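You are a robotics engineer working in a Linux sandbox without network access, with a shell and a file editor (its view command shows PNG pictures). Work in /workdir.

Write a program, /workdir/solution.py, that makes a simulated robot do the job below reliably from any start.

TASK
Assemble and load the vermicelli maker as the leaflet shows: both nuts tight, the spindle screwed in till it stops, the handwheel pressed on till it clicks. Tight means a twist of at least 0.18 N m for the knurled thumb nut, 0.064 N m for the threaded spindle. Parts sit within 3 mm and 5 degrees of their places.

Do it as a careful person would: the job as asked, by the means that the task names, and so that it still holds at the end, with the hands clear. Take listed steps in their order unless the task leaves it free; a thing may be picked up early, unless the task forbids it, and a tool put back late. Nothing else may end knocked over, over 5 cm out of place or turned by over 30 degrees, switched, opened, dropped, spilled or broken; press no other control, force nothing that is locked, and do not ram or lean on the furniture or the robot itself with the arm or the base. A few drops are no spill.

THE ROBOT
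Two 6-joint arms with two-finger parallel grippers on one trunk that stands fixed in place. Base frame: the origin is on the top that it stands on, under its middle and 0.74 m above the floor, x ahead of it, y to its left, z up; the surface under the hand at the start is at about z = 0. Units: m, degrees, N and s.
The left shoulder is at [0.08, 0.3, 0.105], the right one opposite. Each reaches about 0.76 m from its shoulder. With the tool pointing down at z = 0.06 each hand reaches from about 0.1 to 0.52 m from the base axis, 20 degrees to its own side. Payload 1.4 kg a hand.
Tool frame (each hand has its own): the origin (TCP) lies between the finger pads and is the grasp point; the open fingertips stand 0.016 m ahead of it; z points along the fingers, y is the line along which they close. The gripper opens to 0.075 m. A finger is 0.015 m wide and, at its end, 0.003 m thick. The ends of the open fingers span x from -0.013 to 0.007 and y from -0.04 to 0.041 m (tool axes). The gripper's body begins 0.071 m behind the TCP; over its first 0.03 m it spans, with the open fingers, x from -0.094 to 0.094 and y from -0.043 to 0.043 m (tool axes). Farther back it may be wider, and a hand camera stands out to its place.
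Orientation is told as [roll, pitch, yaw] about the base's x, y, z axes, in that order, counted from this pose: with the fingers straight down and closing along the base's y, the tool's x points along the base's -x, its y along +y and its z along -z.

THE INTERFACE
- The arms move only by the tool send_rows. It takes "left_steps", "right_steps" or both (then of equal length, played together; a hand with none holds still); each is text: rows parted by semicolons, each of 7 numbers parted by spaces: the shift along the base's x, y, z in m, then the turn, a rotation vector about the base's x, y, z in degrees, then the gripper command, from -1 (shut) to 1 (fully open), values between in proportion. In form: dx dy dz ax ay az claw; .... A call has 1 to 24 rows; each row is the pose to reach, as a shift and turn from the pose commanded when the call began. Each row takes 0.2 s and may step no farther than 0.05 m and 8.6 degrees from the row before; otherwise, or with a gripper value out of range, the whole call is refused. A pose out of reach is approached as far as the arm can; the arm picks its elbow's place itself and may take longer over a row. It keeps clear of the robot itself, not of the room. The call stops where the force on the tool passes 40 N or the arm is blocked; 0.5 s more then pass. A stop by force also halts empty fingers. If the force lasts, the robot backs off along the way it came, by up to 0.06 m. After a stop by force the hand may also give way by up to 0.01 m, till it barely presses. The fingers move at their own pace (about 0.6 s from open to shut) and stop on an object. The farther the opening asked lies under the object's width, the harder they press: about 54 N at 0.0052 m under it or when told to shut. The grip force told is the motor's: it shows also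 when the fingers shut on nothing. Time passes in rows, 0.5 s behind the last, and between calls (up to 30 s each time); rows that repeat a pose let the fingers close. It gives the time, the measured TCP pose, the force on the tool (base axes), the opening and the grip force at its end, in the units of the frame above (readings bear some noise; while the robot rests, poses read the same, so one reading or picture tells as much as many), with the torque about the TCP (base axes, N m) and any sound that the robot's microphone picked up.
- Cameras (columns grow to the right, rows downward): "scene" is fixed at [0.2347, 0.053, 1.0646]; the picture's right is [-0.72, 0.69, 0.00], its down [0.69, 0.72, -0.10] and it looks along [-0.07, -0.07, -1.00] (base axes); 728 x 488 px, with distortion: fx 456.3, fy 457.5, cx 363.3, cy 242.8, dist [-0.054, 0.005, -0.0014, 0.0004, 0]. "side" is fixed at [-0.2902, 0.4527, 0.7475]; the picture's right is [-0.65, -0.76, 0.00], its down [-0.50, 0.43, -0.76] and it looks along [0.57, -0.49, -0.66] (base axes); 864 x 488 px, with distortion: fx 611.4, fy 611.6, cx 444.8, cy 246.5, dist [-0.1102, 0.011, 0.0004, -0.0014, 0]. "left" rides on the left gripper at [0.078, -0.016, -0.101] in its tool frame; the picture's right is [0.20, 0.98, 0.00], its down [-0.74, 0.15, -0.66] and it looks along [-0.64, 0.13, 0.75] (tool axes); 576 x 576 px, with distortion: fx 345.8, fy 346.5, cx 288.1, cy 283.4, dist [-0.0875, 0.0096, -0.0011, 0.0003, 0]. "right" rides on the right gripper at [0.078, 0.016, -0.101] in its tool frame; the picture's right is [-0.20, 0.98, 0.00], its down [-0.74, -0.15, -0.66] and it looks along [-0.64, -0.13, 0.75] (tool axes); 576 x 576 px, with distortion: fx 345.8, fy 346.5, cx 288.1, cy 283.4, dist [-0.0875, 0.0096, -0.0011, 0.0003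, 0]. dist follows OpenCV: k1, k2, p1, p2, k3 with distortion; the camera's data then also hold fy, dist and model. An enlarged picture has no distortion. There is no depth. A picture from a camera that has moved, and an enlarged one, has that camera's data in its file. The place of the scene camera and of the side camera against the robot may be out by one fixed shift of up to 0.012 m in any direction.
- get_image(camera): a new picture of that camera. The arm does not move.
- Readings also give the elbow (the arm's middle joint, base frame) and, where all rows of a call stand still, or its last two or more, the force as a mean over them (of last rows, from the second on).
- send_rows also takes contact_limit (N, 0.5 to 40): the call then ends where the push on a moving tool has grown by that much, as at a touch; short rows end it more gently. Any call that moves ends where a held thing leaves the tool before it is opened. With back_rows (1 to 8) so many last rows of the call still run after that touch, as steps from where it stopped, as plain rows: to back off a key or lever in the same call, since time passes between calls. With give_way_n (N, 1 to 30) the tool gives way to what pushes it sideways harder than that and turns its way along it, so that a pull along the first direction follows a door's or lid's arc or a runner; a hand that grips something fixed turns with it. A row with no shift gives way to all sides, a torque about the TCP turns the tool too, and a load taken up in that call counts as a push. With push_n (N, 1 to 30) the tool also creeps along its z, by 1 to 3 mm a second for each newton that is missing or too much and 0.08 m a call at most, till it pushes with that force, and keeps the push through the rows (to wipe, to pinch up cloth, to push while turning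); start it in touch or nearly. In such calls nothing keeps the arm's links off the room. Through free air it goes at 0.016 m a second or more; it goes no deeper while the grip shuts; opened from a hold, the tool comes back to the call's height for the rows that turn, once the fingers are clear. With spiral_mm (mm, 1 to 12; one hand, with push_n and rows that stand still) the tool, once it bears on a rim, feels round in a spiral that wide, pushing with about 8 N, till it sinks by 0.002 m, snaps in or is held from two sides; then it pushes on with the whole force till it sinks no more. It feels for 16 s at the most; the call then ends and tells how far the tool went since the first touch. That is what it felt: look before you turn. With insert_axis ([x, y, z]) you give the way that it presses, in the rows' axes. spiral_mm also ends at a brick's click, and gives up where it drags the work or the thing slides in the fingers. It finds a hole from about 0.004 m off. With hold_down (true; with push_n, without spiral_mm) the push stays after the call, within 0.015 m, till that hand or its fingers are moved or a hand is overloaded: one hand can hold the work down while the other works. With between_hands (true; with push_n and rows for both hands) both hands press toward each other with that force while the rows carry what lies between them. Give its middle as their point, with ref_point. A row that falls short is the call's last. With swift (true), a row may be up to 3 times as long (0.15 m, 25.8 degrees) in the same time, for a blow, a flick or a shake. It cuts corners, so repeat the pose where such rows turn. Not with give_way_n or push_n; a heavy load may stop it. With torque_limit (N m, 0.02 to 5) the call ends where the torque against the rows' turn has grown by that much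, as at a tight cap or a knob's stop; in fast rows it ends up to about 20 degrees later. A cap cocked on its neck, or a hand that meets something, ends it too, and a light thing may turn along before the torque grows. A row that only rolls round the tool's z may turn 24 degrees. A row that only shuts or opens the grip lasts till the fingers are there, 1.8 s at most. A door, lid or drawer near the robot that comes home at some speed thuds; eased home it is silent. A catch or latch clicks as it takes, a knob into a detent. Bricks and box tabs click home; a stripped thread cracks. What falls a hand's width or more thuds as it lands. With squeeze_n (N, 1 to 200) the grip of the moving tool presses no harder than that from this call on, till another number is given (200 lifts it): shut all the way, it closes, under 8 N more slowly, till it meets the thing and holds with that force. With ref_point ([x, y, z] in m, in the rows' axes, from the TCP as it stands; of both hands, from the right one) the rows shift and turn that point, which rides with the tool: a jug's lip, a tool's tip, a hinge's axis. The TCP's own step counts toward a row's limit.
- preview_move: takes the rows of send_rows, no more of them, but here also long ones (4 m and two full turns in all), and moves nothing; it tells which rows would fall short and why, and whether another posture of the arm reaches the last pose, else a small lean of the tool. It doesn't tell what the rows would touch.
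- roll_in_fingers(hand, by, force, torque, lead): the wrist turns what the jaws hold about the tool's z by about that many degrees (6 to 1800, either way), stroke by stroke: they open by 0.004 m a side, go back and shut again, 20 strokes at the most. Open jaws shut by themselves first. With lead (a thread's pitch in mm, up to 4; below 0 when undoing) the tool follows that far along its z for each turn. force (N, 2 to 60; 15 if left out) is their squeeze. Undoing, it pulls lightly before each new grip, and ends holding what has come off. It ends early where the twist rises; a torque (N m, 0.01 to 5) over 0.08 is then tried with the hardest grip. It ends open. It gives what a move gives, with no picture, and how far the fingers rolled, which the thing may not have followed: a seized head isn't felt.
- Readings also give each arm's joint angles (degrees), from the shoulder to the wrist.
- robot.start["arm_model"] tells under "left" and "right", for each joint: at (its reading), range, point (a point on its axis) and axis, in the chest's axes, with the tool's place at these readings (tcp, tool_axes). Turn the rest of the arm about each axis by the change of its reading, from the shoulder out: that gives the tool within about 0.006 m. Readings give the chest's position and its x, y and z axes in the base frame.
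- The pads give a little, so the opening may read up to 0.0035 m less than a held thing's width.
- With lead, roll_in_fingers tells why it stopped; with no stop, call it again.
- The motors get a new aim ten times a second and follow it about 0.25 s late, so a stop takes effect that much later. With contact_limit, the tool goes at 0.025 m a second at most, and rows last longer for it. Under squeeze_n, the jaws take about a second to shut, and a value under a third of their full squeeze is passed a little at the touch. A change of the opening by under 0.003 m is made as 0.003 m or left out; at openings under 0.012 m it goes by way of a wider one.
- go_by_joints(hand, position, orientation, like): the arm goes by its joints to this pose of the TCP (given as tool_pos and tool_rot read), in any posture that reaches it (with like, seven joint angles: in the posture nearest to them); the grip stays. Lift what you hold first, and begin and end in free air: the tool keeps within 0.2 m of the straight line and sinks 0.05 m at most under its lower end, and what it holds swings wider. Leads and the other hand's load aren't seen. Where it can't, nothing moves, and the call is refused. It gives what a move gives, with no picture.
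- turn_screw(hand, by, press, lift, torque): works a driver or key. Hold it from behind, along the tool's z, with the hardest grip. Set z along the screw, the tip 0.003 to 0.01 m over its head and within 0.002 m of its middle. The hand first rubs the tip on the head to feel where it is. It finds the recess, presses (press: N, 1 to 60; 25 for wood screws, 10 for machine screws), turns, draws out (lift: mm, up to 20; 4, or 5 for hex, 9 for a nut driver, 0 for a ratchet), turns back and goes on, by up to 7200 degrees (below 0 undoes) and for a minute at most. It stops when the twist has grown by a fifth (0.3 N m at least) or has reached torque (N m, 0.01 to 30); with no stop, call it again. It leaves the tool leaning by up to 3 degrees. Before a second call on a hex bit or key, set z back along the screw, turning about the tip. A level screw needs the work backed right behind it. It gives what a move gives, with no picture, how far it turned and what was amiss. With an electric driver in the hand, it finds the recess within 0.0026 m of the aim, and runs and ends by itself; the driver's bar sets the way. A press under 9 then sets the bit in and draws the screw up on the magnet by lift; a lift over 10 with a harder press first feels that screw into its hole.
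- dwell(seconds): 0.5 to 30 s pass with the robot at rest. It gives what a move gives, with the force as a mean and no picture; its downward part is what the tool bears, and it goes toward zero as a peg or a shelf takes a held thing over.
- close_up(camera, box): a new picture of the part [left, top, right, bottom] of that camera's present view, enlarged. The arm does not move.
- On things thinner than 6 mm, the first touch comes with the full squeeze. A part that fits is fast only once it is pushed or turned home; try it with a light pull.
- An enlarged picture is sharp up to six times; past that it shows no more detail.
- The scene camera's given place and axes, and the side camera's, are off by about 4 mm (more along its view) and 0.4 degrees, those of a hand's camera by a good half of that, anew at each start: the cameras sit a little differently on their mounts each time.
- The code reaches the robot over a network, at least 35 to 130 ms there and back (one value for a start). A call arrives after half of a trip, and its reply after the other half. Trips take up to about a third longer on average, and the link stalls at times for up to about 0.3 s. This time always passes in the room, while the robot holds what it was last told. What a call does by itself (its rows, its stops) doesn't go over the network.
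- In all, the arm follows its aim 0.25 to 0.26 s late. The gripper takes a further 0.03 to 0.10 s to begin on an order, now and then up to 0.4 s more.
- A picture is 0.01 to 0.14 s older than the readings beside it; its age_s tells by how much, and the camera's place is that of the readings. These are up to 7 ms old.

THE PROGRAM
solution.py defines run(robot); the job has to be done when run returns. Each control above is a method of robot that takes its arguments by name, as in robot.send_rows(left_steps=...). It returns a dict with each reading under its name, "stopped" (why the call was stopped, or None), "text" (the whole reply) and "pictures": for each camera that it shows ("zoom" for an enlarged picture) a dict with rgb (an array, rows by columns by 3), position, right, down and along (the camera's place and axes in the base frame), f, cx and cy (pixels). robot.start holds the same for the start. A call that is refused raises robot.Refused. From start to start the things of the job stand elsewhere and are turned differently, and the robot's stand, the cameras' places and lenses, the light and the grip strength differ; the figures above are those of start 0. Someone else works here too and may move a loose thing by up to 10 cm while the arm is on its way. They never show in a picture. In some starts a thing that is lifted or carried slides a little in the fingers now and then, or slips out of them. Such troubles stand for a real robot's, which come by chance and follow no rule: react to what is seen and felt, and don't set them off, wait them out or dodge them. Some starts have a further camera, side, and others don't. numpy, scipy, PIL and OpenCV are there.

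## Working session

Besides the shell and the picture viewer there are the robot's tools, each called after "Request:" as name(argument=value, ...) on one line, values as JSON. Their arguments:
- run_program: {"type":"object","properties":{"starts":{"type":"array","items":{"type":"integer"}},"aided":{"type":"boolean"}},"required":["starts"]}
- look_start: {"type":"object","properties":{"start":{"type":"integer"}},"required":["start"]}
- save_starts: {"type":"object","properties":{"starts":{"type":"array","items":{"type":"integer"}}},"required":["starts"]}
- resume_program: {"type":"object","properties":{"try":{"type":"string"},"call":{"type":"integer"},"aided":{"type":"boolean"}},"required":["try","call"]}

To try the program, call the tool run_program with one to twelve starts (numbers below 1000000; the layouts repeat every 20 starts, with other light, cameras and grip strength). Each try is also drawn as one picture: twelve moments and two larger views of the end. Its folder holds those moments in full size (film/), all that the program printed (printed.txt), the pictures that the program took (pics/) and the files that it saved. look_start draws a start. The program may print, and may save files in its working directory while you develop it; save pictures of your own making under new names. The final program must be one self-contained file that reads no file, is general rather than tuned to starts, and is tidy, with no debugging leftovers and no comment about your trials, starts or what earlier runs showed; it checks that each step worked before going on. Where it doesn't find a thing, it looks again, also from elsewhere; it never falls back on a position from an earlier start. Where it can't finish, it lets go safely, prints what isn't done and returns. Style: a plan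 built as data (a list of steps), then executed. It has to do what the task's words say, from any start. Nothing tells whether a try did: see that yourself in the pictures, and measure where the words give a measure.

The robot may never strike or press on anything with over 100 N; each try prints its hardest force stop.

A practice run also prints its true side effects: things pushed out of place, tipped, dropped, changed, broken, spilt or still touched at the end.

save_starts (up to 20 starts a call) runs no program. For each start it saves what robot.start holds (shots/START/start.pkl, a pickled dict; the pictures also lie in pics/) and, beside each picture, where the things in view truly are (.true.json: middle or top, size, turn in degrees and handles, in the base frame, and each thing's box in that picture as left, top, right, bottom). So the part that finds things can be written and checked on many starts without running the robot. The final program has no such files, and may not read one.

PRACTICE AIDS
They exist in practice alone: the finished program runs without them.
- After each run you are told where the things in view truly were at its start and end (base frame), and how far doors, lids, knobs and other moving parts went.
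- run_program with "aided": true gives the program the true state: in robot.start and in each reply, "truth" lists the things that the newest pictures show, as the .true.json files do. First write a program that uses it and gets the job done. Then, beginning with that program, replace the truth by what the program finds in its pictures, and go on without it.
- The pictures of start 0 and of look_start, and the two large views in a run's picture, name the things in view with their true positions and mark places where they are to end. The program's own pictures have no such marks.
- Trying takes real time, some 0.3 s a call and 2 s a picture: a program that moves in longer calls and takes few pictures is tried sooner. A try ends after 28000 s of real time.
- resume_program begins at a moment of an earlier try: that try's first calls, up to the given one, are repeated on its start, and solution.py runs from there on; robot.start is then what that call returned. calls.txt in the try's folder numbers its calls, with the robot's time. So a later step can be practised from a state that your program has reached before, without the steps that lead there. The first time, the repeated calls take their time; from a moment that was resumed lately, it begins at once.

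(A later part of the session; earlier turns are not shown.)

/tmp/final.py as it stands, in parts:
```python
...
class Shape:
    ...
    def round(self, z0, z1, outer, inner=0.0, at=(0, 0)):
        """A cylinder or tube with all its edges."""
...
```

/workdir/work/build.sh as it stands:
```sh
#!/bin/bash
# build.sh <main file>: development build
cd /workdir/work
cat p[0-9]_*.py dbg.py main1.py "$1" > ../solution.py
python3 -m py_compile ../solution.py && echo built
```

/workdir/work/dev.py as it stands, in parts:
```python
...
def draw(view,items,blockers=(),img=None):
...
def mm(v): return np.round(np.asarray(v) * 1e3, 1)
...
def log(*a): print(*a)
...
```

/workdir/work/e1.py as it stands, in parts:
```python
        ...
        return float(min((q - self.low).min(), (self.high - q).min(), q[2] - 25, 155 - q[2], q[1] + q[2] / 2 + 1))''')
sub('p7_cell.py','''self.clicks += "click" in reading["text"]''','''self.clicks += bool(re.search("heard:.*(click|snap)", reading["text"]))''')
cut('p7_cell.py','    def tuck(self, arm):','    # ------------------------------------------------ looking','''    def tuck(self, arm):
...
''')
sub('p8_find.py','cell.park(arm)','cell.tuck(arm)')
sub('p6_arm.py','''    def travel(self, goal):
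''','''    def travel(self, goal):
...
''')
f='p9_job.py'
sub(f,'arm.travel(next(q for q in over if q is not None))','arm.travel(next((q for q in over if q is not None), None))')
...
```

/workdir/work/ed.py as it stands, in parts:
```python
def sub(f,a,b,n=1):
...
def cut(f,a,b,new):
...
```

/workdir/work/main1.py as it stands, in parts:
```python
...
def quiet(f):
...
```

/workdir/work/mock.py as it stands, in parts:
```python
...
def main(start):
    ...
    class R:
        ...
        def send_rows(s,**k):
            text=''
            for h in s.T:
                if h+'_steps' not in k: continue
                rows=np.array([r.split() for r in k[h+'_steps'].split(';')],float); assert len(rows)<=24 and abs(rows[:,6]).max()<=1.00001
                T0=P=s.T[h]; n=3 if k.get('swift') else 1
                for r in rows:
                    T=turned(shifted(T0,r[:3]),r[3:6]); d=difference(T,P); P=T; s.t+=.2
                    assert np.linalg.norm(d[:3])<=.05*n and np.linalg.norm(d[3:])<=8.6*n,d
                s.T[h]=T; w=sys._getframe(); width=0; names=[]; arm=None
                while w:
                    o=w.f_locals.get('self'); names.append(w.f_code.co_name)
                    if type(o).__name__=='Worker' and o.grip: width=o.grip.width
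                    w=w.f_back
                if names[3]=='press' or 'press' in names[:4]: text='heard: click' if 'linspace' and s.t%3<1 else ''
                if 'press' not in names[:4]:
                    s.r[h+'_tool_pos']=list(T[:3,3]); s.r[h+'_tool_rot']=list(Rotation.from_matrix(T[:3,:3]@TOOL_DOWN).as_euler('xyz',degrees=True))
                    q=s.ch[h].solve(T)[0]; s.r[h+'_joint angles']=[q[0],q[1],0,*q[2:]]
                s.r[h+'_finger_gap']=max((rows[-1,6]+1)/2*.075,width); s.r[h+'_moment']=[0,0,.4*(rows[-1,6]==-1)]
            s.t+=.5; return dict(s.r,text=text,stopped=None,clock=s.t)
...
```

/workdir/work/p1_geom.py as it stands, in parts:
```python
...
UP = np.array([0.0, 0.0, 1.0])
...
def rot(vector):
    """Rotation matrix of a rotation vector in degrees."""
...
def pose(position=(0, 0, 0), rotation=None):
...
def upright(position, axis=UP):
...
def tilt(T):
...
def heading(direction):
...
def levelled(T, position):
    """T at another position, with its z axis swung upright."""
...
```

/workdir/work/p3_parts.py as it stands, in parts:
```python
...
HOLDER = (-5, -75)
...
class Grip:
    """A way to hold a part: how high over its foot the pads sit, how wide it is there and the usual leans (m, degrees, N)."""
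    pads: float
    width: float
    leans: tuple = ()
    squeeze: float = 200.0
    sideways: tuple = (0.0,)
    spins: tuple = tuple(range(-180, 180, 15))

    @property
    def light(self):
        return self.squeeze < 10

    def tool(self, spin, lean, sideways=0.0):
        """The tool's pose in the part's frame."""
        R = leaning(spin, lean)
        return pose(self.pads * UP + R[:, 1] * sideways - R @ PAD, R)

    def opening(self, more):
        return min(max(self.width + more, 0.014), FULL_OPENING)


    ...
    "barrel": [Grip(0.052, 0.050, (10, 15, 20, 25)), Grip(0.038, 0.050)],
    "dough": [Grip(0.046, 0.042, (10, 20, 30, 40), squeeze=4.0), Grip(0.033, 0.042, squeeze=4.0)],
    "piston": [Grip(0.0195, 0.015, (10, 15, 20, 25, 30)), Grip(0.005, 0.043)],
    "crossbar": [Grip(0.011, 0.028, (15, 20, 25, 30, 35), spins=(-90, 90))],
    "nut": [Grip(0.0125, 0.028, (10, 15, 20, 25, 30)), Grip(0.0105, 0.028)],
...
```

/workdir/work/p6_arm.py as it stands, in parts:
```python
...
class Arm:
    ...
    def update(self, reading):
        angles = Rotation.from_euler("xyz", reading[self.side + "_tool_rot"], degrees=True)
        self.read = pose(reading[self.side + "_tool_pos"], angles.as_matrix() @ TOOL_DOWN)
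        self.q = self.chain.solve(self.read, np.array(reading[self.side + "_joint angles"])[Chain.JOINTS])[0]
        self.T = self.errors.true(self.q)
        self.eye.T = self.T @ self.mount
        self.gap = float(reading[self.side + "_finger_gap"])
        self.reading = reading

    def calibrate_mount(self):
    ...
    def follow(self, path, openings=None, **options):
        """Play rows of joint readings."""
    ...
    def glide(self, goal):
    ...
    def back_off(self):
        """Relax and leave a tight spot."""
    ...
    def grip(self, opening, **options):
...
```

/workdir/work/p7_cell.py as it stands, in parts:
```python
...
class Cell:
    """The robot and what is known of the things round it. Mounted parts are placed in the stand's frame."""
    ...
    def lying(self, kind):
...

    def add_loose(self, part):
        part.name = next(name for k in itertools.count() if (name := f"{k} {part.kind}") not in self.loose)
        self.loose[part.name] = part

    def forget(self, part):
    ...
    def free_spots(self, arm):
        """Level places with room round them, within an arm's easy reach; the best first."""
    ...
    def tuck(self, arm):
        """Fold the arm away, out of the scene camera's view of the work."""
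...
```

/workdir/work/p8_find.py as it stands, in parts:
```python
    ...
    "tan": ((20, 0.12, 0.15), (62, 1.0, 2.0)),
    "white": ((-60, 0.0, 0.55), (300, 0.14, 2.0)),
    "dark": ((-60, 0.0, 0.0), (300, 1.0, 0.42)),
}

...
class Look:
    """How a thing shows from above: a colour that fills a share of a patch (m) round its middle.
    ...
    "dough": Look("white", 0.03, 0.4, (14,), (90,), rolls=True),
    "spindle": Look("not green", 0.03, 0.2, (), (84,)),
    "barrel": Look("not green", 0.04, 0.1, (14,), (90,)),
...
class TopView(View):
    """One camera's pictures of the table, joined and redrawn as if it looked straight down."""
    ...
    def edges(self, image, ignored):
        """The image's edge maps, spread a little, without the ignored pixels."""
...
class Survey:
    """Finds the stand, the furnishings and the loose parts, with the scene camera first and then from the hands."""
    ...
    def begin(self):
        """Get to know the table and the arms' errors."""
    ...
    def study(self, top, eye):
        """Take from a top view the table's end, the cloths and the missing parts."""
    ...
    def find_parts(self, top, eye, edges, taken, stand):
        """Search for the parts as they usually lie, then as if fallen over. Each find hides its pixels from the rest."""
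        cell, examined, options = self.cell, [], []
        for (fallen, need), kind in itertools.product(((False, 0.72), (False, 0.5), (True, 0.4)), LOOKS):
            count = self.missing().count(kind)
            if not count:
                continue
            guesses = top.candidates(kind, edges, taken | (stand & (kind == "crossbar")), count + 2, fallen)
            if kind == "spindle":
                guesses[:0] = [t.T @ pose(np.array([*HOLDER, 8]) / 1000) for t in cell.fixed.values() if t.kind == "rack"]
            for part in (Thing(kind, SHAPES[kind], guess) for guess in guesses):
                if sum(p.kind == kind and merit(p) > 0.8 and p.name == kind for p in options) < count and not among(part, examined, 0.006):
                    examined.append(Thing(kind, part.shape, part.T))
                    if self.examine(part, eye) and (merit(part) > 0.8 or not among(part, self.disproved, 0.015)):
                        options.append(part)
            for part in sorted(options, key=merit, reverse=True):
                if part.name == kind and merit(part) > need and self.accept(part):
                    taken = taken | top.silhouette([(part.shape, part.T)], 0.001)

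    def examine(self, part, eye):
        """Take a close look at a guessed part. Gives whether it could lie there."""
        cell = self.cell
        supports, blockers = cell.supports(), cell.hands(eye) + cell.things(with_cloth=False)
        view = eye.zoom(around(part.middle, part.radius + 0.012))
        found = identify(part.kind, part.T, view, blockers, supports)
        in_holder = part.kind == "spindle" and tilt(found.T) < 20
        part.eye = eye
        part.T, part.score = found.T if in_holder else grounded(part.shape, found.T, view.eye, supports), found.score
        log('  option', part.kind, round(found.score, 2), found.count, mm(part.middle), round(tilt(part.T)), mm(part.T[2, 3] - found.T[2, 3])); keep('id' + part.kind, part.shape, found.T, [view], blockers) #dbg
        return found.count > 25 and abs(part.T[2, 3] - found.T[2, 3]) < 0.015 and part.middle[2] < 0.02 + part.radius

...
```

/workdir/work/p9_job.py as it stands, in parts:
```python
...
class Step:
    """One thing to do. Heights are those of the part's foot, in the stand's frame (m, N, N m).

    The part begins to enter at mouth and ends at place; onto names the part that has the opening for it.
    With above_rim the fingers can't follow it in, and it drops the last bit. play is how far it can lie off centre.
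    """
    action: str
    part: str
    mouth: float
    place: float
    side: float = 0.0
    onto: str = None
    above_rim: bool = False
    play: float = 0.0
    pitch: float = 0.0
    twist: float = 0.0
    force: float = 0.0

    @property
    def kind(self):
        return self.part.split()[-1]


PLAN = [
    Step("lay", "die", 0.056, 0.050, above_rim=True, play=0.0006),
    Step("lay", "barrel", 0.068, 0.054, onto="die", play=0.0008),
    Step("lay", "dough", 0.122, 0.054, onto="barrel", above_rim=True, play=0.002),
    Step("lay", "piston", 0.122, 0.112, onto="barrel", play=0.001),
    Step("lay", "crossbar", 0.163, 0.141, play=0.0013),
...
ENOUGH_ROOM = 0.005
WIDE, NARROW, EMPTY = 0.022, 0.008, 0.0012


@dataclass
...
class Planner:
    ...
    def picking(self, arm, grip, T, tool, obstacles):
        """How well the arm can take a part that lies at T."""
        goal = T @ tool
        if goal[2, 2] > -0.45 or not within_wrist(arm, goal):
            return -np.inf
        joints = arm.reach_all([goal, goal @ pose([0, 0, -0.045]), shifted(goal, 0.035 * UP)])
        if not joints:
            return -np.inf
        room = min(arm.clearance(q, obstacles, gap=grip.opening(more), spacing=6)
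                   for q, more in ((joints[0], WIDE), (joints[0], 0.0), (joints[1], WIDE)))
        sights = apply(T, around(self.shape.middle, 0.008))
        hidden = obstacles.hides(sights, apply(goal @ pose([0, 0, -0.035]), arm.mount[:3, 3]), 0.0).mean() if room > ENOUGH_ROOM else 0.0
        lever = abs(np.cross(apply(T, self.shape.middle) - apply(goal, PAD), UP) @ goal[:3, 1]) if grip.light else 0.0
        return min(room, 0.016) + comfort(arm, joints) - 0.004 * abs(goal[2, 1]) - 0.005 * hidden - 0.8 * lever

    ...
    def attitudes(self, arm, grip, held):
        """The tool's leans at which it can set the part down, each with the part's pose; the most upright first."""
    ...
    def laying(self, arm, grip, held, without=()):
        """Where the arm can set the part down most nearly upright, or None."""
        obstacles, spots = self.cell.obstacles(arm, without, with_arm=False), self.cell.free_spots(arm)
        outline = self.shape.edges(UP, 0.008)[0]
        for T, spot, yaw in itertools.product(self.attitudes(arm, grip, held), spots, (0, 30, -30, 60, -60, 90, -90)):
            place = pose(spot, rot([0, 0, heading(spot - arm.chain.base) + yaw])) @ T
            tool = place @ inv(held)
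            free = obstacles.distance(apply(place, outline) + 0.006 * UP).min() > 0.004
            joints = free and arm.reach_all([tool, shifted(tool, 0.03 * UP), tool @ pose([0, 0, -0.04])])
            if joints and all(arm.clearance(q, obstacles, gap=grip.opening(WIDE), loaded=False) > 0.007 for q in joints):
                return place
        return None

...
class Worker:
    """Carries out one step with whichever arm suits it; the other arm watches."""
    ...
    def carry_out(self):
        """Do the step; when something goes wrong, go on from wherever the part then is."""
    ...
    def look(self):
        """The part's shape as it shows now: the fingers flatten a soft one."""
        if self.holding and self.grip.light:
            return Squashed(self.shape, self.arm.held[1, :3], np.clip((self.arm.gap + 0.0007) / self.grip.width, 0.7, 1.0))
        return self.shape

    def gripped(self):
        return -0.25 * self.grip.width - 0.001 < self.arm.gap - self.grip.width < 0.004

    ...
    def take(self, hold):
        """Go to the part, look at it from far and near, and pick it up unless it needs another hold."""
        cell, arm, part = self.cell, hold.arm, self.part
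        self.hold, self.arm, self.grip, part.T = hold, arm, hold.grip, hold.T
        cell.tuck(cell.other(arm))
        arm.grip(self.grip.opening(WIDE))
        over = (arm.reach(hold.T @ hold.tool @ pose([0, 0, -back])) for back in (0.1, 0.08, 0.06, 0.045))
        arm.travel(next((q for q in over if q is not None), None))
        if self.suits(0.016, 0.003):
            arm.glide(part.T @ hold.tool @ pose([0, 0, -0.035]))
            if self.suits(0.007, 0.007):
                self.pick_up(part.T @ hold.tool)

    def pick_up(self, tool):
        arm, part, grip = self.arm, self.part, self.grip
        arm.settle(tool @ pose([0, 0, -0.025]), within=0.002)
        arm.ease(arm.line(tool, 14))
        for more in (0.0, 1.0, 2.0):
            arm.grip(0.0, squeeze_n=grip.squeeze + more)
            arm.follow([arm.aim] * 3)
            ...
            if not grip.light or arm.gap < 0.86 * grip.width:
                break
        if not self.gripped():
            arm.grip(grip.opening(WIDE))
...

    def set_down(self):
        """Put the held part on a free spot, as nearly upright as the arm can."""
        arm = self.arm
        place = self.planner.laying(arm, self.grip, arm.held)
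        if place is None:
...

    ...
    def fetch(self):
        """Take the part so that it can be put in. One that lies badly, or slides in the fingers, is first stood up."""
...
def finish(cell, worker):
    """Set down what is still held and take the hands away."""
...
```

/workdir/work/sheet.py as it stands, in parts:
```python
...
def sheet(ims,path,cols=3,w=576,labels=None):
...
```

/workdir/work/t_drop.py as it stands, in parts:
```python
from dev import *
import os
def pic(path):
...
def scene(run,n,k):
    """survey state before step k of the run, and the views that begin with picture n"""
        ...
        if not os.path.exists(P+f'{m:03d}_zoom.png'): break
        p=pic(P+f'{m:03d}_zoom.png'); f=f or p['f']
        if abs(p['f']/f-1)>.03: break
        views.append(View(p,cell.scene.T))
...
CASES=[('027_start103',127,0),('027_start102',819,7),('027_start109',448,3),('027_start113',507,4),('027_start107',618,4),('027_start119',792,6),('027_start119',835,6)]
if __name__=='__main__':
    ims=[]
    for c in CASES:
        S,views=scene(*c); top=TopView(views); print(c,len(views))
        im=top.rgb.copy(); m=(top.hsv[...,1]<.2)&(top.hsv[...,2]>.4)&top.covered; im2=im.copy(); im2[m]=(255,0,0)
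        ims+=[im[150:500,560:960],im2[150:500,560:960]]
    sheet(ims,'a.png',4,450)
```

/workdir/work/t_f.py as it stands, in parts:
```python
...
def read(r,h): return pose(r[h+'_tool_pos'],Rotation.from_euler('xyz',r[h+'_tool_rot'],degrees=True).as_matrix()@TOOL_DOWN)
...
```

View /workdir/work/a.png

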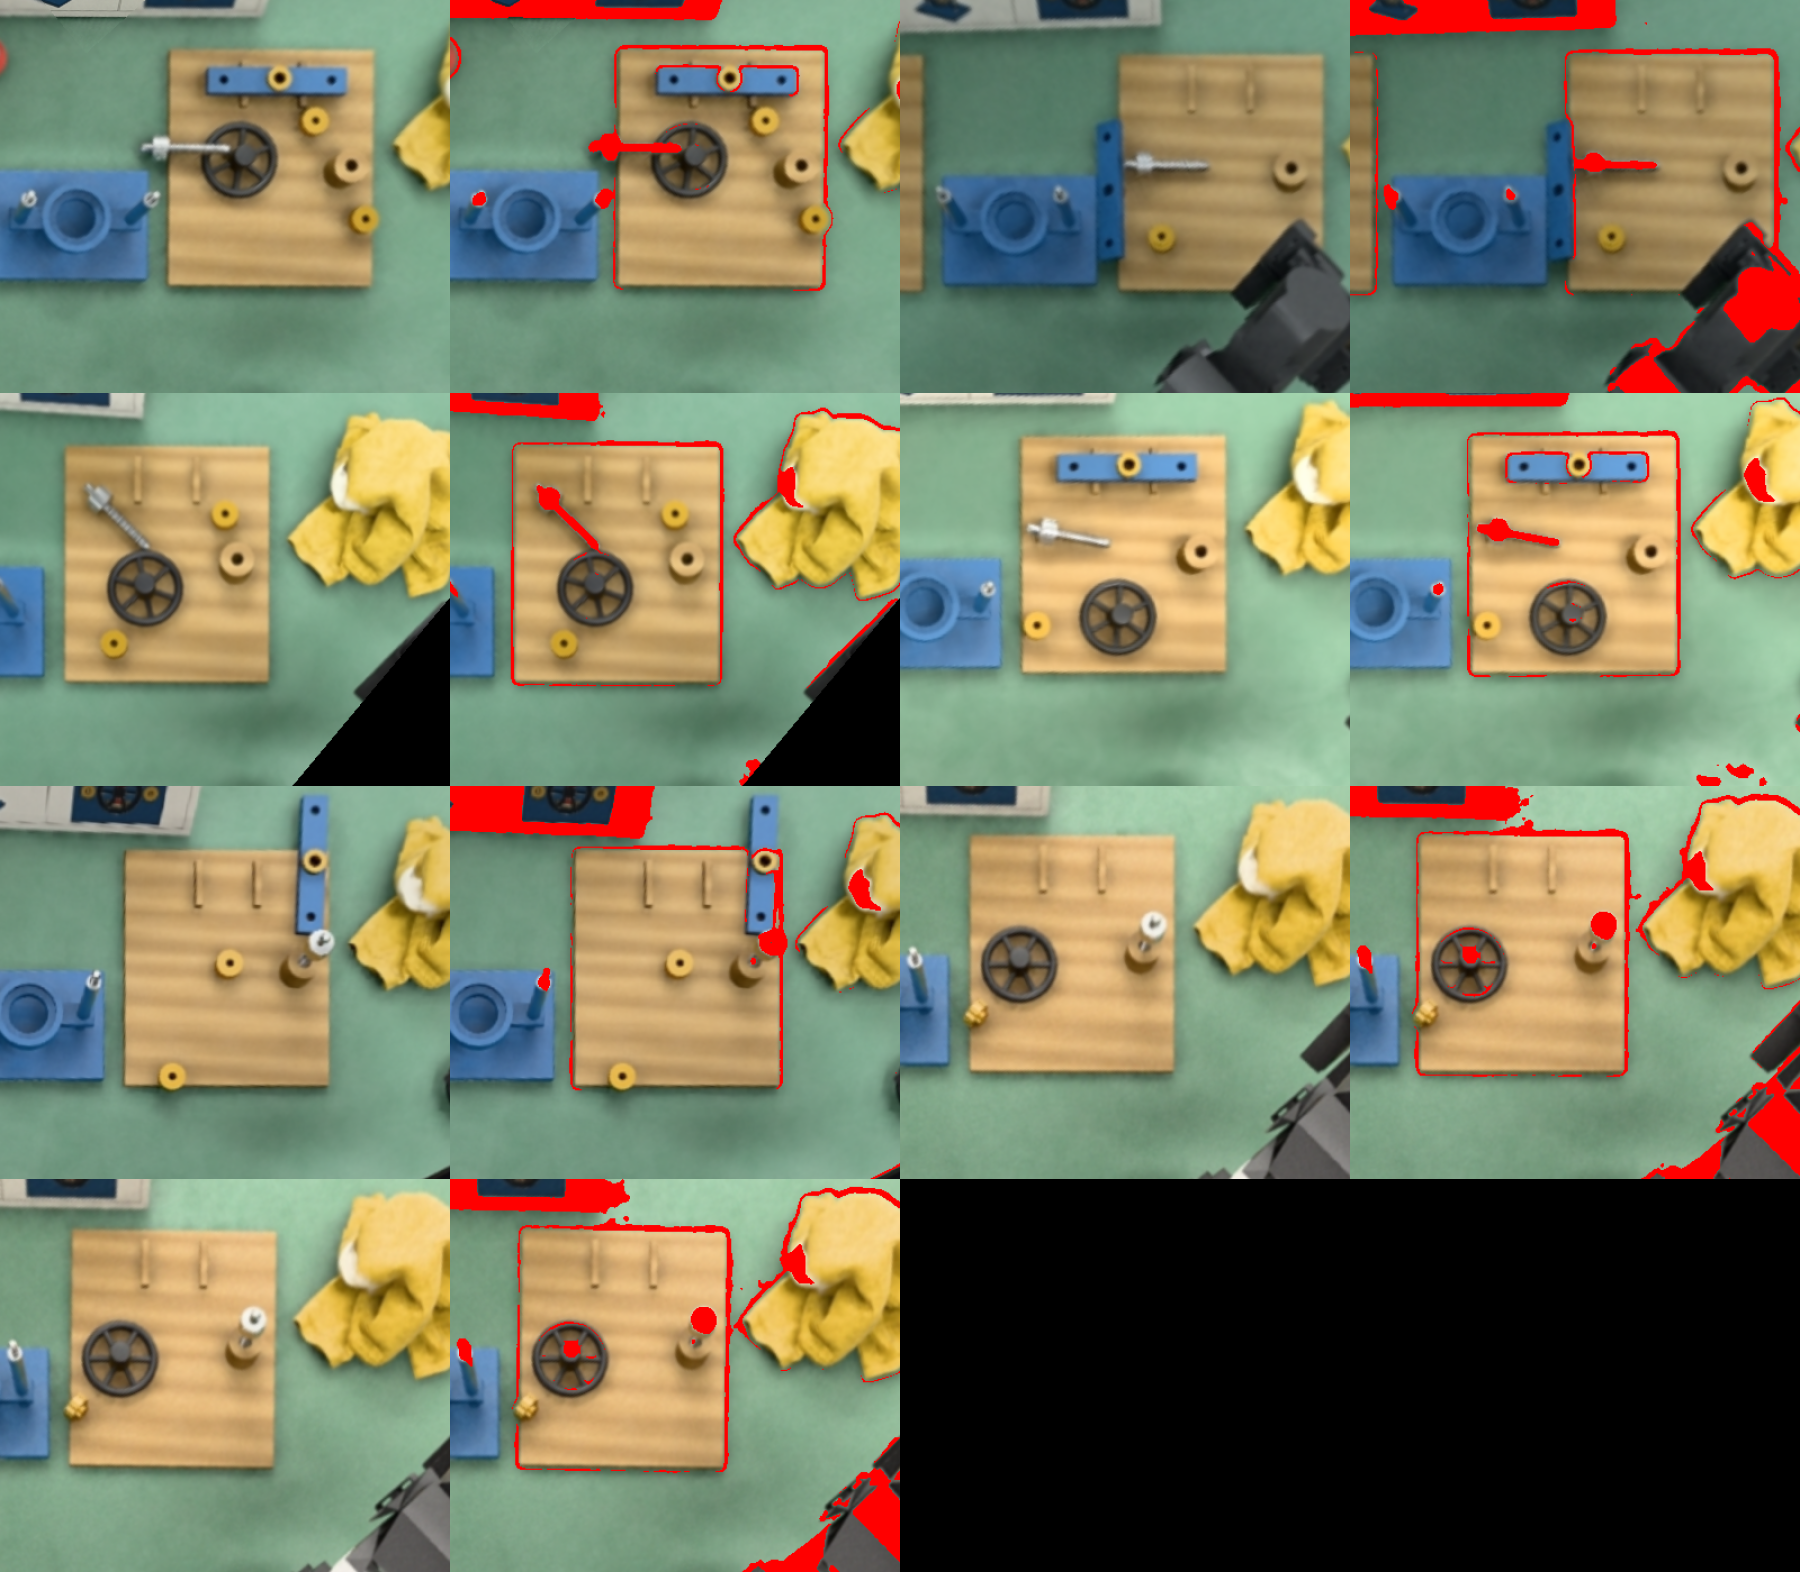

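```bash
cd /workdir/work; cat ed.py; cat > e2.py <<'E'
from ed import *
sub('p8_find.py','''    "white": ((-60, 0.0, 0.55), (300, 0.14, 2.0)),
''','''    "white": ((-60, 0.0, 0.55), (300, 0.14, 2.0)),
    "steel": ((-60, 0.0, 0.35), (300, 0.2, 2.0)),
''')
sub('p8_find.py','''Look("not green", 0.03, 0.2, (), (84,)),''','''Look("steel", 0.03, 0.15, (), (84, 98), rolls=True),''')
sub('p8_find.py','''                guesses[:0] = [t.T @ pose(np.array([*HOLDER, 8]) / 1000) for t in cell.fixed.values() if t.kind == "rack"]
''','''                guesses[:0] = cell.holders()
''')
sub('p8_find.py','''        in_holder = part.kind == "spindle" and tilt(found.T) < 20
        part.eye = eye
''','''        in_holder = part.kind == "spindle" and tilt(found.T) < 60
        if in_holder and any(np.linalg.norm(found.T[:3, 3] - T[:3, 3]) > 0.015 for T in cell.holders()):
            return False
        part.eye = eye
''')
sub('p7_cell.py','''    def add_loose(self, part):''','''    def holders(self):
        """The poses in which the spindle can stand upright."""
        return [t.T @ pose(np.array([*HOLDER, 8]) / 1000) for t in self.fixed.values() if t.kind == "rack"]

    def add_loose(self, part):''')
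E
python3 e2.py; cat >> t_drop.py <<'E'
E
python3 - <<'E'
import re
s=open('/workdir/work/t_drop.py').read()
s=s.replace("f=f or p['f']\n        if abs(p['f']/f-1)>.03: break","f=f or p['f']\n        if not 2.2<p['f']/views[0].f<3.2: break")
s=s[:s.index("if __name__")]+'''if __name__=='__main__':
    ims=[]
    for c in CASES:
        S,views=scene(*c); top=TopView(views); print(c,len(views)); cell=S.cell
        for p in cell.lying('spindle'): cell.forget(p)
        t=time.time(); S.study(top,cell.scene); print('  ->',[(mm(p.middle),round(tilt(p.T)),round(p.score,2)) for p in cell.lying('spindle')],round(time.time()-t))
        ims+=[draw(top,[(p.shape,p.T) for p in cell.lying('spindle')])[150:500,560:960]]
    sheet(ims,'a.png',4,450)
'''
open('/workdir/work/t_drop.py','w').write(s.replace('import os','import os,time'))
E
python3 t_drop.py
```

```text
def sub(f,a,b,n=1):
    s=open(f).read(); assert s.count(a)>=1,(f,a); open(f,'w').write(s.replace(a,b,n))
def cut(f,a,b,new):
    s=open(f).read(); i=s.index(a); j=s.index(b,i+1) if b else len(s); open(f,'w').write(s[:i]+new+s[j:])
('027_start103', 127, 0) 9
  option spindle 0.3 83 [ 375.8 -357.7   53.7] 100 29.8
  option spindle 0.69 124 [ 400.1 -178.8   19.4] 102 -0.3
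  option spindle 0.38 99 [ 343.1 -151.7   23. ] 96 -2.8
  -> [(array([ 400.1, -178.8,   19.4]), 102, 0.69)] 17
('027_start102', 819, 7) 8
  option spindle 0.31 58 [ 367.  -402.6   54.5] 6 0.0
  option spindle 0.59 113 [ 379.7 -277.    19.5] 86 2.4
  option spindle 0.19 65 [  19.8 -348.7   26.2] 96 3.9
  -> [(array([ 379.7, -277. ,   19.5]), 86, 0.59)] 16
('027_start109', 448, 3) 9
  option spindle 0.33 96 [ 384.9 -235.9   47.5] 82 26.5
  option spindle 0.58 99 [ 426.3 -108.2   18.6] 83 -1.1
  option spindle 0.36 106 [ 484.7 -355.8   14. ] 78 -1.4
  -> [(array([ 426.3, -108.2,   18.6]), 83, 0.58)] 14
('027_start113', 507, 4) 10
  option spindle 0.26 62 [ 387.7 -302.9   55.1] 1 0.0
  option spindle 0.66 126 [ 404.8 -165.9   24. ] 96 -3.8
  option spindle 0.38 75 [339.6 -65.6  30.3] 83 10.6
  -> [(array([ 404.8, -165.9,   24. ]), 96, 0.66)] 17
('027_start107', 618, 4) 10
  option spindle 0.8 68 [ 363.1 -305.9   55. ] 1 0.0
  option spindle 0.49 105 [350.1 146.6  24.6] 97 -0.3
  option spindle 0.61 101 [342.7  57.9  22.2] 85 5.4
  -> [(array([ 363.1, -305.9,   55. ]), 1, 0.8)] 12
('027_start119', 792, 6) 10
  option spindle 0.8 66 [ 378.9 -247.3   54.8] 1 0.0
  -> [(array([ 378.9, -247.3,   54.8]), 1, 0.8)] 14
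('027_start119', 835, 6) 10
  option spindle 0.79 65 [ 377.  -246.7   54.7] 1 0.0
  -> [(array([ 377. , -246.7,   54.7]), 1, 0.79)] 13
```

```bash
cd /workdir/work; cat > e2.py <<'E'
from ed import *
sub('p9_job.py','''        """Where the arm can set the part down most nearly upright, or None."""
        obstacles, spots = self.cell.obstacles(arm, without, with_arm=False), self.cell.free_spots(arm)
        outline = self.shape.edges(UP, 0.008)[0]
        for T, spot, yaw in itertools.product(self.attitudes(arm, grip, held), spots, (0, 30, -30, 60, -60, 90, -90)):
            place = pose(spot, rot([0, 0, heading(spot - arm.chain.base) + yaw])) @ T
''','''        """Where the arm can set the part down most nearly upright, or None.

        A part that will not stand is laid across the arm's reach, where the hand can next lean either way over it.
        """
        obstacles, spots = self.cell.obstacles(arm, without, with_arm=False), self.cell.free_spots(arm)
        outline, yaws = self.shape.edges(UP, 0.008)[0], (0, 30, -30, 60, -60, 90, -90)
        for T, spot, k in itertools.product(self.attitudes(arm, grip, held), spots, range(len(yaws))):
            place = pose(spot, rot([0, 0, heading(spot - arm.chain.base) + yaws[k if tilt(T) < 60 else -1 - k]])) @ T
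''')
sub('p9_job.py','''        """Put the held part on a free spot, as nearly upright as the arm can."""
''','''        """Put the held part on a free spot, as nearly upright as the arm can, and let it settle in a loose grip."""
''')
sub('p9_job.py','''        arm.grip(self.grip.opening(WIDE))
        self.part.T, self.part.eye, arm.load = levelled(place, place[:3, 3]) if tilt(place) < 40 else place, None, None
        self.cell.add_loose(self.part)
        self.over_stand = False
        arm.glide(arm.T @ pose([0, 0, -0.04]))
''','''        self.part.T, self.part.eye, arm.load = levelled(place, place[:3, 3]) if tilt(place) < 30 else place, None, None
        self.cell.add_loose(self.part)
        self.over_stand, self.last_seen = False, self.part.middle
        with contextlib.suppress(Trouble):
            arm.follow([arm.aim] * 6, squeeze_n=1.0)
        arm.grip(self.grip.opening(WIDE), squeeze_n=1.0)
        arm.glide(arm.T @ pose([0, 0, -0.04]))
        arm.back_off()
        if tilt(place) >= 30:
            self.cell.tuck(arm)
            self.cell.forget(self.part)
''')
sub('p3_parts.py','''spins=(-90, 90))],''','''spins=(-90, 90)), Grip(0.004, 0.028, spins=(-90, 90))],''')
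E
python3 e2.py; cat t_plan.py; grep -h "set down" ../runs/02[4-7]*/log.txt
```

```text
from dev import *
import dev,time,os
DBG['verbose']=os.environ.get('V')
NAME={'rack':'spindle board','board':'barrel board','spindle':'threaded spindle','barrel':'press barrel','stand':'maker stand'}
def world(s):
    st=load(f'/workdir/shots/{s}/start.pkl'); things={}
    for f in glob.glob(f'/workdir/shots/{s}/pics/*.true.json'):
        for t in json.load(open(f))['things']: things[t['name'],tuple(t['centre'])]=t
    tr=lambda kind:[t for t in things.values() if t['name'].endswith(NAME.get(kind,kind))]
    cell=Cell(type('R',(),{'start':st})())
    for a in cell.arms: a.q=a.aim=np.array([-35-10*a.mirror,-50,110,70,90,0.]); a.T=a.errors.true(a.q)
    def flat(kind):
        t=tr(kind)[0]; R=rot([0,0,t['yaw']+90]); return pose((np.array(t['centre'])-R@SHAPES[kind].middle)*[1,1,0],R)
    cell.stand=flat('stand')
    for k in ('board','rack','leaflet'): cell.fixed[k]=Thing(k,SHAPES[k],flat(k))
    cell.fixed['wall']=Thing('wall',Shape().block((-900, 0, 0), (1200, 300, 900), edges=False),pose([0,cell.stand[1,3]+.58,0]))
    for n in ('napkin','t-shirt'):
        for t in tr(n)[:1]: cell.fixed[n]=Thing('cloth',Cloth().tube(0,35,70).tube(0,60,45),pose([*t['centre'][:2],0]))
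    for kind in GRIPS:
        for t in tr(kind):
            p=np.array(t['centre']); b=min((cell.fixed[k] for k in ('board','rack')),key=lambda b:np.linalg.norm(b.T[:3,3]-p)); o=(p-b.T[:3,3])[:2]/[.13,.1125]
            out=np.array([np.sign(o[0]),0,0]) if abs(o[0])>abs(o[1]) else np.array([0,np.sign(o[1]),0])
            R=rot([0,0,t['yaw']-90]) if kind=='crossbar' else rot([0,0,t['yaw']+90])@rot([0,90,0]) if t['tilt']>80 else rot(np.cross(UP,out)*t['tilt'])
            if t['tilt']>80: R=rot([0,0,{1:-7,2:-96}.get(s,t['yaw']-90)])@rot([0,90,0])
            cell.add_loose(Thing(kind,SHAPES[kind],pose(p-R@SHAPES[kind].middle,R)))
    return cell
if __name__=='__main__':
  for s in map(int,sys.argv[1:]) if sys.argv[1:] else range(20):
    cell=world(s); out=[]; t00=time.time()
    for step in PLAN:
        P=Planner(cell,step); L=[]; dev.log=lambda *a:L.append(a); t0=time.time()
        if step.action=='screw':
            S=[Strokes(P,a) for a in cell.arms]; out.append('~'+'/'.join(f'{x.first-x.last:.0f}@{angle(x.hold[:3,2],-UP):.0f}' if x.hold is not None else '-' for x in S)); cell.mounted[step.part].T[2,3]=step.place; continue
        if not cell.lying(step.kind): out.append(step.kind+' ?'); cell.mounted[step.part]=Thing(step.kind,SHAPES[step.kind],pose([0,step.side,step.place])); continue
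        part=min(cell.lying(step.kind),key=lambda t:tilt(t.T)); h=P.direct_hold(part); txt=step.kind[:3]+(f'({tilt(part.T):.0f})' if tilt(part.T)>20 else '')
        if h:
            w,hi=P.placing(h.arm,h.grip,inv(h.tool),[part]); txt+=f" {h.arm.side[0]}{angle(h.tool[:3,2],-UP)*-np.sign(h.tool[2,0]):.0f} {h.worth*1e3:.0f}/{w*1e3:.0f}"
            if step.force:
                q=h.arm.reach(shifted(hi,-.015*UP)); txt+=f" m{h.arm.chain.margin(h.arm.chain.bearing(q,apply(cell.stand,P.centre),-38*UP)):.0f}"
        else:
            h=P.turning_hold(part); txt+=' TURN '+str([a[1:] for a in L if 'turning' in a[0]][-1:])
        if time.time()-t0>8: txt+=f' {time.time()-t0:.0f}s'
        if os.environ.get('V'): print(step.part,*L,sep='\n')
        out.append(txt); del cell.loose[part.name]; part.T=pose([0,step.side,step.place]); cell.mounted[step.part]=part
    print(s,f'{time.time()-t00:.0f}s',' | '.join(out),flush=True)
[1311 2708s]   set down [ 0.6 -0.1  2.9 -0.2 -0.1 -0.1] 1
[488 871s]   set down [ 2.1 -2.   1.1 -0.5 -0.3  0.1] 0
[476 938s]   set down [ 0.5 -1.4  3.5 -0.6 -0.1 -0. ] 1
[82 130s]   set down [ 0.8  0.1  0.5  0.1 -0.1 -0.1] 2
[282 537s]   set down [-0.4  0.1  1.7 -0.1 -0.2  0.1] 1
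[305 583s]   set down [ 0.2  0.2  0.7 -0.2 -0.1  0.1] 1
[329 633s]   set down [ 0.8 -0.7  4.6 -0.4 -0.1 -0. ] 1
[353 684s]   set down [-0.4 -0.5  0.6 -0.1  0.   0.1] 1
[377 734s]   set down [ 1.2 -0.9  1.  -0.3 -0.1  0.1] 1
[401 784s]   set down [ 0.7 -0.6  0.9 -0.1 -0.2  0.1] 1
[424 831s]   set down [-0.3 -0.4  0.2  0.1  0.   0. ] 1
[277 552s]   set down [ 1.4 -1.2  2.6 -0.5 -0.3 -0. ] 0
[135 229s]   set down [ 1.6 -0.1  2.1 -0.2 -0.3 -0.1] 2
[217 394s]   set down [-1.3  1.5  0.   0.3  0.3  0.2] 16
[290 517s]   set down [ 0.7 -2.3  4.5 -0.4 -0.2  0. ] 1
[499 855s]   set down [ 0.   0.8  2.2  0.  -0.2  0.1] 1
[657 1228s]   set down [ 0.3 -0.3  1.8 -0.2 -0.3 -0. ] 20
[726 1357s]   set down [ 0.1  0.4  0.9  0.1 -0.2  0. ] 0
[973 1931s]   set down [ 0.2 -0.8  2.6 -0.3 -0.2 -0.2] 30
[779 1691s]   set down [ 1.7  0.2  3.  -0.2 -0.4  0.1] 10
[869 1874s]   set down [-0.3  0.   0.9 -0.   0.   0.2] 2
[947 2014s]   set down [-0.  -0.1  0.7  0.1 -0.1  0. ] 1
[145 272s]   set down [ 0.7  1.   2.9  0.2 -0.1  0.1] 15
[439 698s]   set down [ 10.9 -11.   17.1  -2.8  -3.1   0.3] 1
[522 848s]   set down [ 0.7  0.4  0.6  0.  -0.  -0.1] 0
[600 981s]   set down [-1.6 -0.3  1.4 -0.   0.2 -0.1] 1
[676 1127s]   set down [ 3.  -2.9  3.3 -0.6 -0.7  0.1] 0
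[750 1262s]   set down [-0.4  0.3  1.6  0.   0.1 -0.1] 35
[822 1395s]   set down [ 0.2  0.3  0.2 -0.1  0.   0.1] 0
[191 324s]   set down [-0.2 -0.   1.   0.2  0.   0. ] 0
[279 497s]   set down [ 1.8  1.9  2.8  0.5 -0.5 -0.1] 35
[360 652s]   set down [ 1.1 -0.1  0.6 -0.1 -0.4  0.3] 0
[133 222s]   set down [ 0.2  0.3  2.4 -0.1  0.1  0. ] 0
[265 396s]   set down [-0.3  0.6  0.8  0.   0.1  0.1] 1
[341 530s]   set down [ 0.3  0.3  1.   0.1 -0.1 -0. ] 2
[417 664s]   set down [ 1.3  2.2  3.   0.5 -0.4  0.2] 1
[497 812s]   set down [ 0.6 -0.9  1.4 -0.1 -0.1 -0.1] 21
[881 1716s]   set down [ 1.2  0.4  3.6  0.1 -0.3 -0.3] 0
[961 1863s]   set down [-0.5  0.2 -0.2  0.1  0.2  0.2] 0
[141 253s]   set down [-0.1  0.1  3.5  0.4 -0.3 -0. ] 1
[223 382s]   set down [-0.4 -0.3  1.3 -0.1 -0.1 -0.2] 0
[308 542s]   set down [ 1.6 -1.5  4.5 -0.5 -0.3 -0.2] 0
[333 591s]   set down [ 0.8 -0.2  1.4 -0.2 -0.2  0.2] 0
[408 739s]   set down [ 1.7  0.5  2.   0.2 -0.2  0.3] 80
[474 857s]   set down [-0.5  2.   0.6  0.5 -0.   0.1] 90
[533 951s]   set down [ 0.9  0.6  1.2  0.3 -0.1 -0. ] 80
[620 1118s]   set down [ 0.7 -1.1  2.1 -0.2 -0.1  0.1] 0
[695 1259s]   set down [ 0.4  1.3  4.1  0.4 -0.1  0. ] 1
[813 1441s]   set down [ 0.   0.1  1.3 -0.2 -0.  -0. ] 1
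[883 1569s]   set down [-0.3  0.   0.2  0.   0.1 -0. ] 0
```

```bash
cd /workdir/work; (python3 t_plan.py 1 2 7 9 > /tmp/o1 2>&1 &) ; python3 t_plan.py 10 15 16 19 > /tmp/o2 2>&1; sleep 20; cat /tmp/o1 /tmp/o2
```

```text
1 66s die l5 16/10 | bar l20 18/18 | dou(90) TURN [('left', 0.033, 50, np.float64(15.2), 5, array([340.9, 202.2,   9.6]))] 33s | pis l15 18/16 | cro TURN [('right', 0.011, 0, np.float64(12.2), 0, array([ 200. , -500.2,    0. ]))] | nut r10 11/15 | ~130@45/130@20 | nut(52) r80 13/18 | ~130@25/130@25 | spi r30 18/18 | ~120@45/120@45 | han r35 18/17 m-1
2 50s die l10 16/8 | bar l20 17/18 | dou(90) l70 8/9 16s | pis l25 18/16 | cro r25 16/17 | nut r30 10/18 | ~100@45/130@20 | nut r30 12/18 | ~130@40/130@25 | spi r30 18/18 | ~100@45/120@45 | han r40 18/18 m1
7 37s die l5 16/10 | bar l10 17/17 | dou l20 18/10 | pis l15 18/16 | cro TURN [('right', 0.011, 0, np.float64(9.6), 0, array([ 240. , -499.9,    0. ]))] | nut r15 12/17 | ~130@40/130@25 | nut r20 12/16 | ~130@25/130@40 | spi r30 18/18 | ~120@45/120@45 | han r40 18/18 m3
10 47s die l10 15/8 | bar l20 18/18 | dou l30 18/10 | pis l25 18/16 | cro TURN [('right', 0.011, 15, np.float64(9.4), 0, array([ 180. , -499.8,    0. ]))] | nut r25 10/18 | ~100@45/130@20 | nut(47) r80 13/18 | ~130@40/130@25 | spi r30 18/18 | ~100@45/120@45 | han r35 18/17 m-1
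15 35s die l5 16/10 | bar l20 18/18 | dou(90) l-70 14/12 | pis l15 18/16 | cro r20 12/16 | nut r20 12/18 | ~130@40/130@25 | nut(28) r-20 13/13 | ~130@25/130@40 | spi r30 18/18 | ~120@45/120@45 | han r40 18/18 m3
16 37s die l5 17/10 | bar l20 18/18 | dou l20 18/10 | pis l15 18/16 | cro TURN [('right', 0.011, 10, np.float64(8.1), 0, array([ 240. , -499.9,    0. ]))] | nut r30 11/18 | ~130@40/130@25 | nut(33) r30 9/18 | ~130@25/130@40 | spi r30 18/18 | ~120@45/120@45 | han r40 18/18 m3
19 35s die l-0 17/11 | bar l10 18/18 | dou l20 18/10 | pis l15 18/16 | cro r25 10/17 | nut r15 12/16 | ~130@30/130@30 | nut r25 12/17 | ~130@20/120@40 | spi r35 18/18 | ~120@45/110@40 | han r40 18/18 m2
```

```bash
cd /workdir/work; timeout 560 python3 t_det.py 2>&1 | tail -12
```

```text
21 45 s 9 missing [] n 21 dough 0.68 e[0, 0, 0] t90/90 | die 0.56 e[-1, 1, 0] t14/12
22 32 s 9 missing [] n 17 leaflet 0.00 e[14, -3, 0] t0/0 | nut 0.92 e[2, 4, 6] t13/10 | dough 0.70 e[1, 3, 0] t91/89
23 31 s 9 missing [] n 16 
28 42 s 9 missing [] n 19 die 0.61 e[0, 1, 1] t15/13
29 30 s 9 missing [] n 18 
30 25 s 8 missing [] n 16 die 0.96 e[1, 0, 4] t8/0 | dough 0.69 e[0, 1, 0] t1/0
33 29 s 9 missing [] n 16 
35 41 s 9 missing [] n 18 die 0.92 e[-1, 1, 4] t8/0 | dough 0.67 e[-2, 1, 1] t91/90
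36 35 s 9 missing [] n 19 nut 0.57 e[0, 0, 0] t1/33
39 31 s 9 missing [] n 17 crossbar 0.92 e[-4, -1, 8] t1/0
```

```bash
cd /workdir/runs; for d in 026_* 027_*; do echo -n "$d: "; awk '/STEP lay dough/{f=1;next} /STEP/{f=0} f && /  gap |sits|load dough/' $d/log.txt | sed -E 's/^\[[0-9]+ [0-9]+s\] +//' | awk '{ if ($1=="gap") printf "g%s/%s ",$2,$3; else if ($1=="sits") printf "s%s/%s ",$2,$3; else printf "L%s:%s ",$3,$NF }'; echo; done; grep -h sits 027*/log.txt | awk '{print $4"/"$5}' | tr '\n' ' '
```

```text
026_start80: g36.4/5.2 L0.75:36.4 L0.68:36.4 
026_start81: g35.9/3.3 L0.66:35.8 L0.23:34.3 L0.23:34.3 
026_start84: g36.2/3.2 L0.69:36.2 L0.74:36.2 
026_start86: g37.4/2.5 L0.3:33.7 L0.3:33.7 g34.7/5.0 L0.69:34.7 L0.75:34.7 
026_start88: g36.8/3.9 L0.7:36.8 L0.67:36.8 
026_start91: g36.7/4.2 L0.71:36.7 L0.71:36.7 
026_start92: g35.1/5.3 L0.64:35.1 L0.72:35.1 
026_start93: g36.0/4.9 L0.76:36.0 L0.74:36.0 
026_start94: g34.6/6.7 L0.71:34.6 L0.69:34.6 
026_start95: g36.0/4.9 L0.65:36.0 L0.77:36.0 
026_start97: g34.4/5.6 L0.72:34.4 L0.67:34.4 
026_start98: g34.6/5.3 L0.72:34.6 L0.73:34.6 
027_start102: g36.0/4.4 L0.62:36.0 s-0.3/0 g33.9/7.9 L0.63:33.9 s0.0/1 
027_start103: 
027_start107: g36.0/4.3 L0.73:36.0 s2.2/0 g35.0/4.7 L0.71:35.0 s1.0/0 
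027_start109: g37.6/2.9 g36.7/3.7 g36.7/4.0 L0.72:36.7 s-0.3/0 g37.5/3.4 g34.2/8.1 L0.75:34.2 s0.9/0 
027_start113: g37.6/2.7 g34.2/7.4 L0.81:34.2 s0.4/0 g35.6/5.4 L0.79:35.6 s-0.6/0 
027_start119: g37.0/2.2 g33.2/8.8 L0.78:33.2 s1.1/0 g36.1/3.8 L0.75:36.1 s-0.9/0 
1.5/1 1.2/2 -0.3/0 0.0/1 -0.5/1 -0.2/1 3.9/0 1.9/0 1.3/1 -0.1/0 -1.8/0 1.5/0 0.8/0 1.7/2 0.6/1 -0.5/1 -0.2/0 -0.1/0 2.2/0 2.0/2 -0.2/1 2.4/1 0.9/0 -1.3/0 -0.4/0 0.7/1 -0.6/1 2.3/0 3.1/2 1.9/1 2.5/0 1.3/0 2.2/0 1.0/0 2.1/0 2.4/0 0.9/0 1.9/0 2.8/0 -0.3/0 0.9/0 1.7/0 2.8/0 0.7/1 1.5/0 0.6/0 2.4/0 3.2/1 0.5/0 5.2/2 0.4/1 2.0/1 -1.2/0 0.4/1 -0.4/0 2.8/1 0.3/0 0.4/0 -0.6/0 0.7/0 2.9/1 1.1/0 -0.9/0 1.9/0 1.5/0 0.6/0 2.2/1 -1.4/0 -1.2/1 -2.4/1 1.6/0 2.1/0 1.2/1 3.7/1 0.8/1 -0.0/1 -0.6/0 -1.5/0 
```

```bash
cd /workdir/work; grep -n "squeeze\|\.light" p*.py | grep -v probe; cat > e2.py <<'E'
from ed import *
sub('p3_parts.py','''    """A way to hold a part: how high over its foot the pads sit, how wide it is there and the usual leans (m, degrees, N)."""
''','''    """A way to hold a part: how high over its foot the pads sit, how wide it is there and the usual leans (m, degrees).

    A soft part is squashed by no more than give.
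    """
''')
sub('p3_parts.py','''    squeeze: float = 200.0
''','''    give: float = 0.0
''')
sub('p3_parts.py','''    @property
    def light(self):
        return self.squeeze < 10

''','')
sub('p3_parts.py','squeeze=4.0','give=0.007',2)
sub('p9_job.py','if grip.light else 0.0','if grip.give else 0.0')
sub('p9_job.py','self.grip.light:','self.grip.give:')
cut('p9_job.py','        for more in (0.0, 1.0, 2.0):','        if not self.gripped():','''        for opening in (grip.width - 0.35 * grip.give, grip.width - grip.give) if grip.give else (0.0,):
            arm.grip(opening, squeeze_n=SOFT_SQUEEZE if grip.give else FULL_SQUEEZE)
            arm.follow([arm.aim] * 3)
            log('  gap', mm(arm.gap), arm.reading[arm.side + '_grasp_force'], dd(arm.T, tool)) #dbg
''')
sub('p9_job.py','''WIDE, NARROW, EMPTY = 0.022, 0.008, 0.0012
''','''WIDE, NARROW, EMPTY = 0.022, 0.008, 0.0012
LOOSE_SQUEEZE, SOFT_SQUEEZE, FULL_SQUEEZE = 1.0, 6.5, 200.0
''')
sub('p9_job.py','squeeze_n=1.0','squeeze_n=LOOSE_SQUEEZE',2)
E
python3 e2.py; grep -n "EMPTY" p9_job.py
```

```text
p3_parts.py:114:    squeeze: float = 200.0
p3_parts.py:120:        return self.squeeze < 10
p3_parts.py:134:    "dough": [Grip(0.046, 0.042, (10, 20, 30, 40), squeeze=4.0), Grip(0.033, 0.042, squeeze=4.0)],
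p9_job.py:125:        lever = abs(np.cross(apply(T, self.shape.middle) - apply(goal, PAD), UP) @ goal[:3, 1]) if grip.light else 0.0
p9_job.py:237:    def turn(self, count, squeeze):
p9_job.py:242:            self.arm.follow(back + [back[-1]] + forth, [self.open] * (len(back) + 1) + [0.0] * len(forth), swift=True, squeeze_n=squeeze)
p9_job.py:263:        self.arm.grip(0.0, squeeze_n=self.SQUEEZE_PER_TWIST * twist)
p9_job.py:338:        if self.holding and self.grip.light:
p9_job.py:419:            arm.grip(0.0, squeeze_n=grip.squeeze + more)
p9_job.py:422:            if not grip.light or arm.gap < 0.86 * grip.width:
p9_job.py:446:            arm.follow([arm.aim] * 6, squeeze_n=1.0)
p9_job.py:447:        arm.grip(self.grip.opening(WIDE), squeeze_n=1.0)
p9_job.py:768:        squeeze, twist = 9.0, 0.17 + step.twist
p9_job.py:771:            strokes.turn(count, squeeze)
p9_job.py:782:                squeeze = min(1.6 * squeeze, 30.0)
49:WIDE, NARROW, EMPTY = 0.022, 0.008, 0.0012
307:        if self.holding and (self.entered or arm.gap < EMPTY):
386:        if self.arm.gap < EMPTY:
```

```bash
cd /workdir/work; cat > e2.py <<'E'
from ed import *
sub('p9_job.py','WIDE, NARROW, EMPTY = 0.022, 0.008, 0.0012','WIDE, NARROW = 0.022, 0.008')
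sub('p9_job.py','(self.entered or arm.gap < EMPTY)','(self.entered or arm.empty)')
sub('p9_job.py','if self.arm.gap < EMPTY:','if self.arm.empty:')
sub('p9_job.py','return -0.25 * self.grip.width - 0.001 < self.arm.gap - self.grip.width < 0.004','return not self.arm.empty and -0.25 * self.grip.width - 0.001 < self.arm.gap - self.grip.width < 0.004')
sub('p6_arm.py','''        self.reading = reading
''','''        self.empty = self.gap < 0.0012 or reading[self.side + "_grasp_force"] < 1.5
        self.reading = reading
''')
sub('mock.py',"s.r[h+'_moment']=","s.r[h+'_grasp_force']=5.0; s.r[h+'_moment']=")
E
python3 e2.py; cat > m_dough.py <<'E'
def dough_test(robot):
    """Practice only: pick and set down."""
    cell = Cell(robot); survey = Survey(cell); survey.begin()
    for n, k in enumerate([2, 2, 4]):
        step = PLAN[k]; w = Worker(survey, step); w.ATTEMPTS = 3
        log('STEP', step.action, step.part)
        def act():
            w.fetch(); arm = w.arm
            log('HELD', [(mm(r[arm.side + '_finger_gap']), r[arm.side + '_grasp_force']) for r in (robot.dwell(seconds=.5) for _ in range(4))])
            w.set_down()
        setattr(w, step.action, act)
        try: w.carry_out()
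        except Trouble as t:
            log('FAILED', step.part, t)
    finish(cell, w)
run = quiet(dough_test)
E
./build.sh m_dough.py
```

```text
built
```

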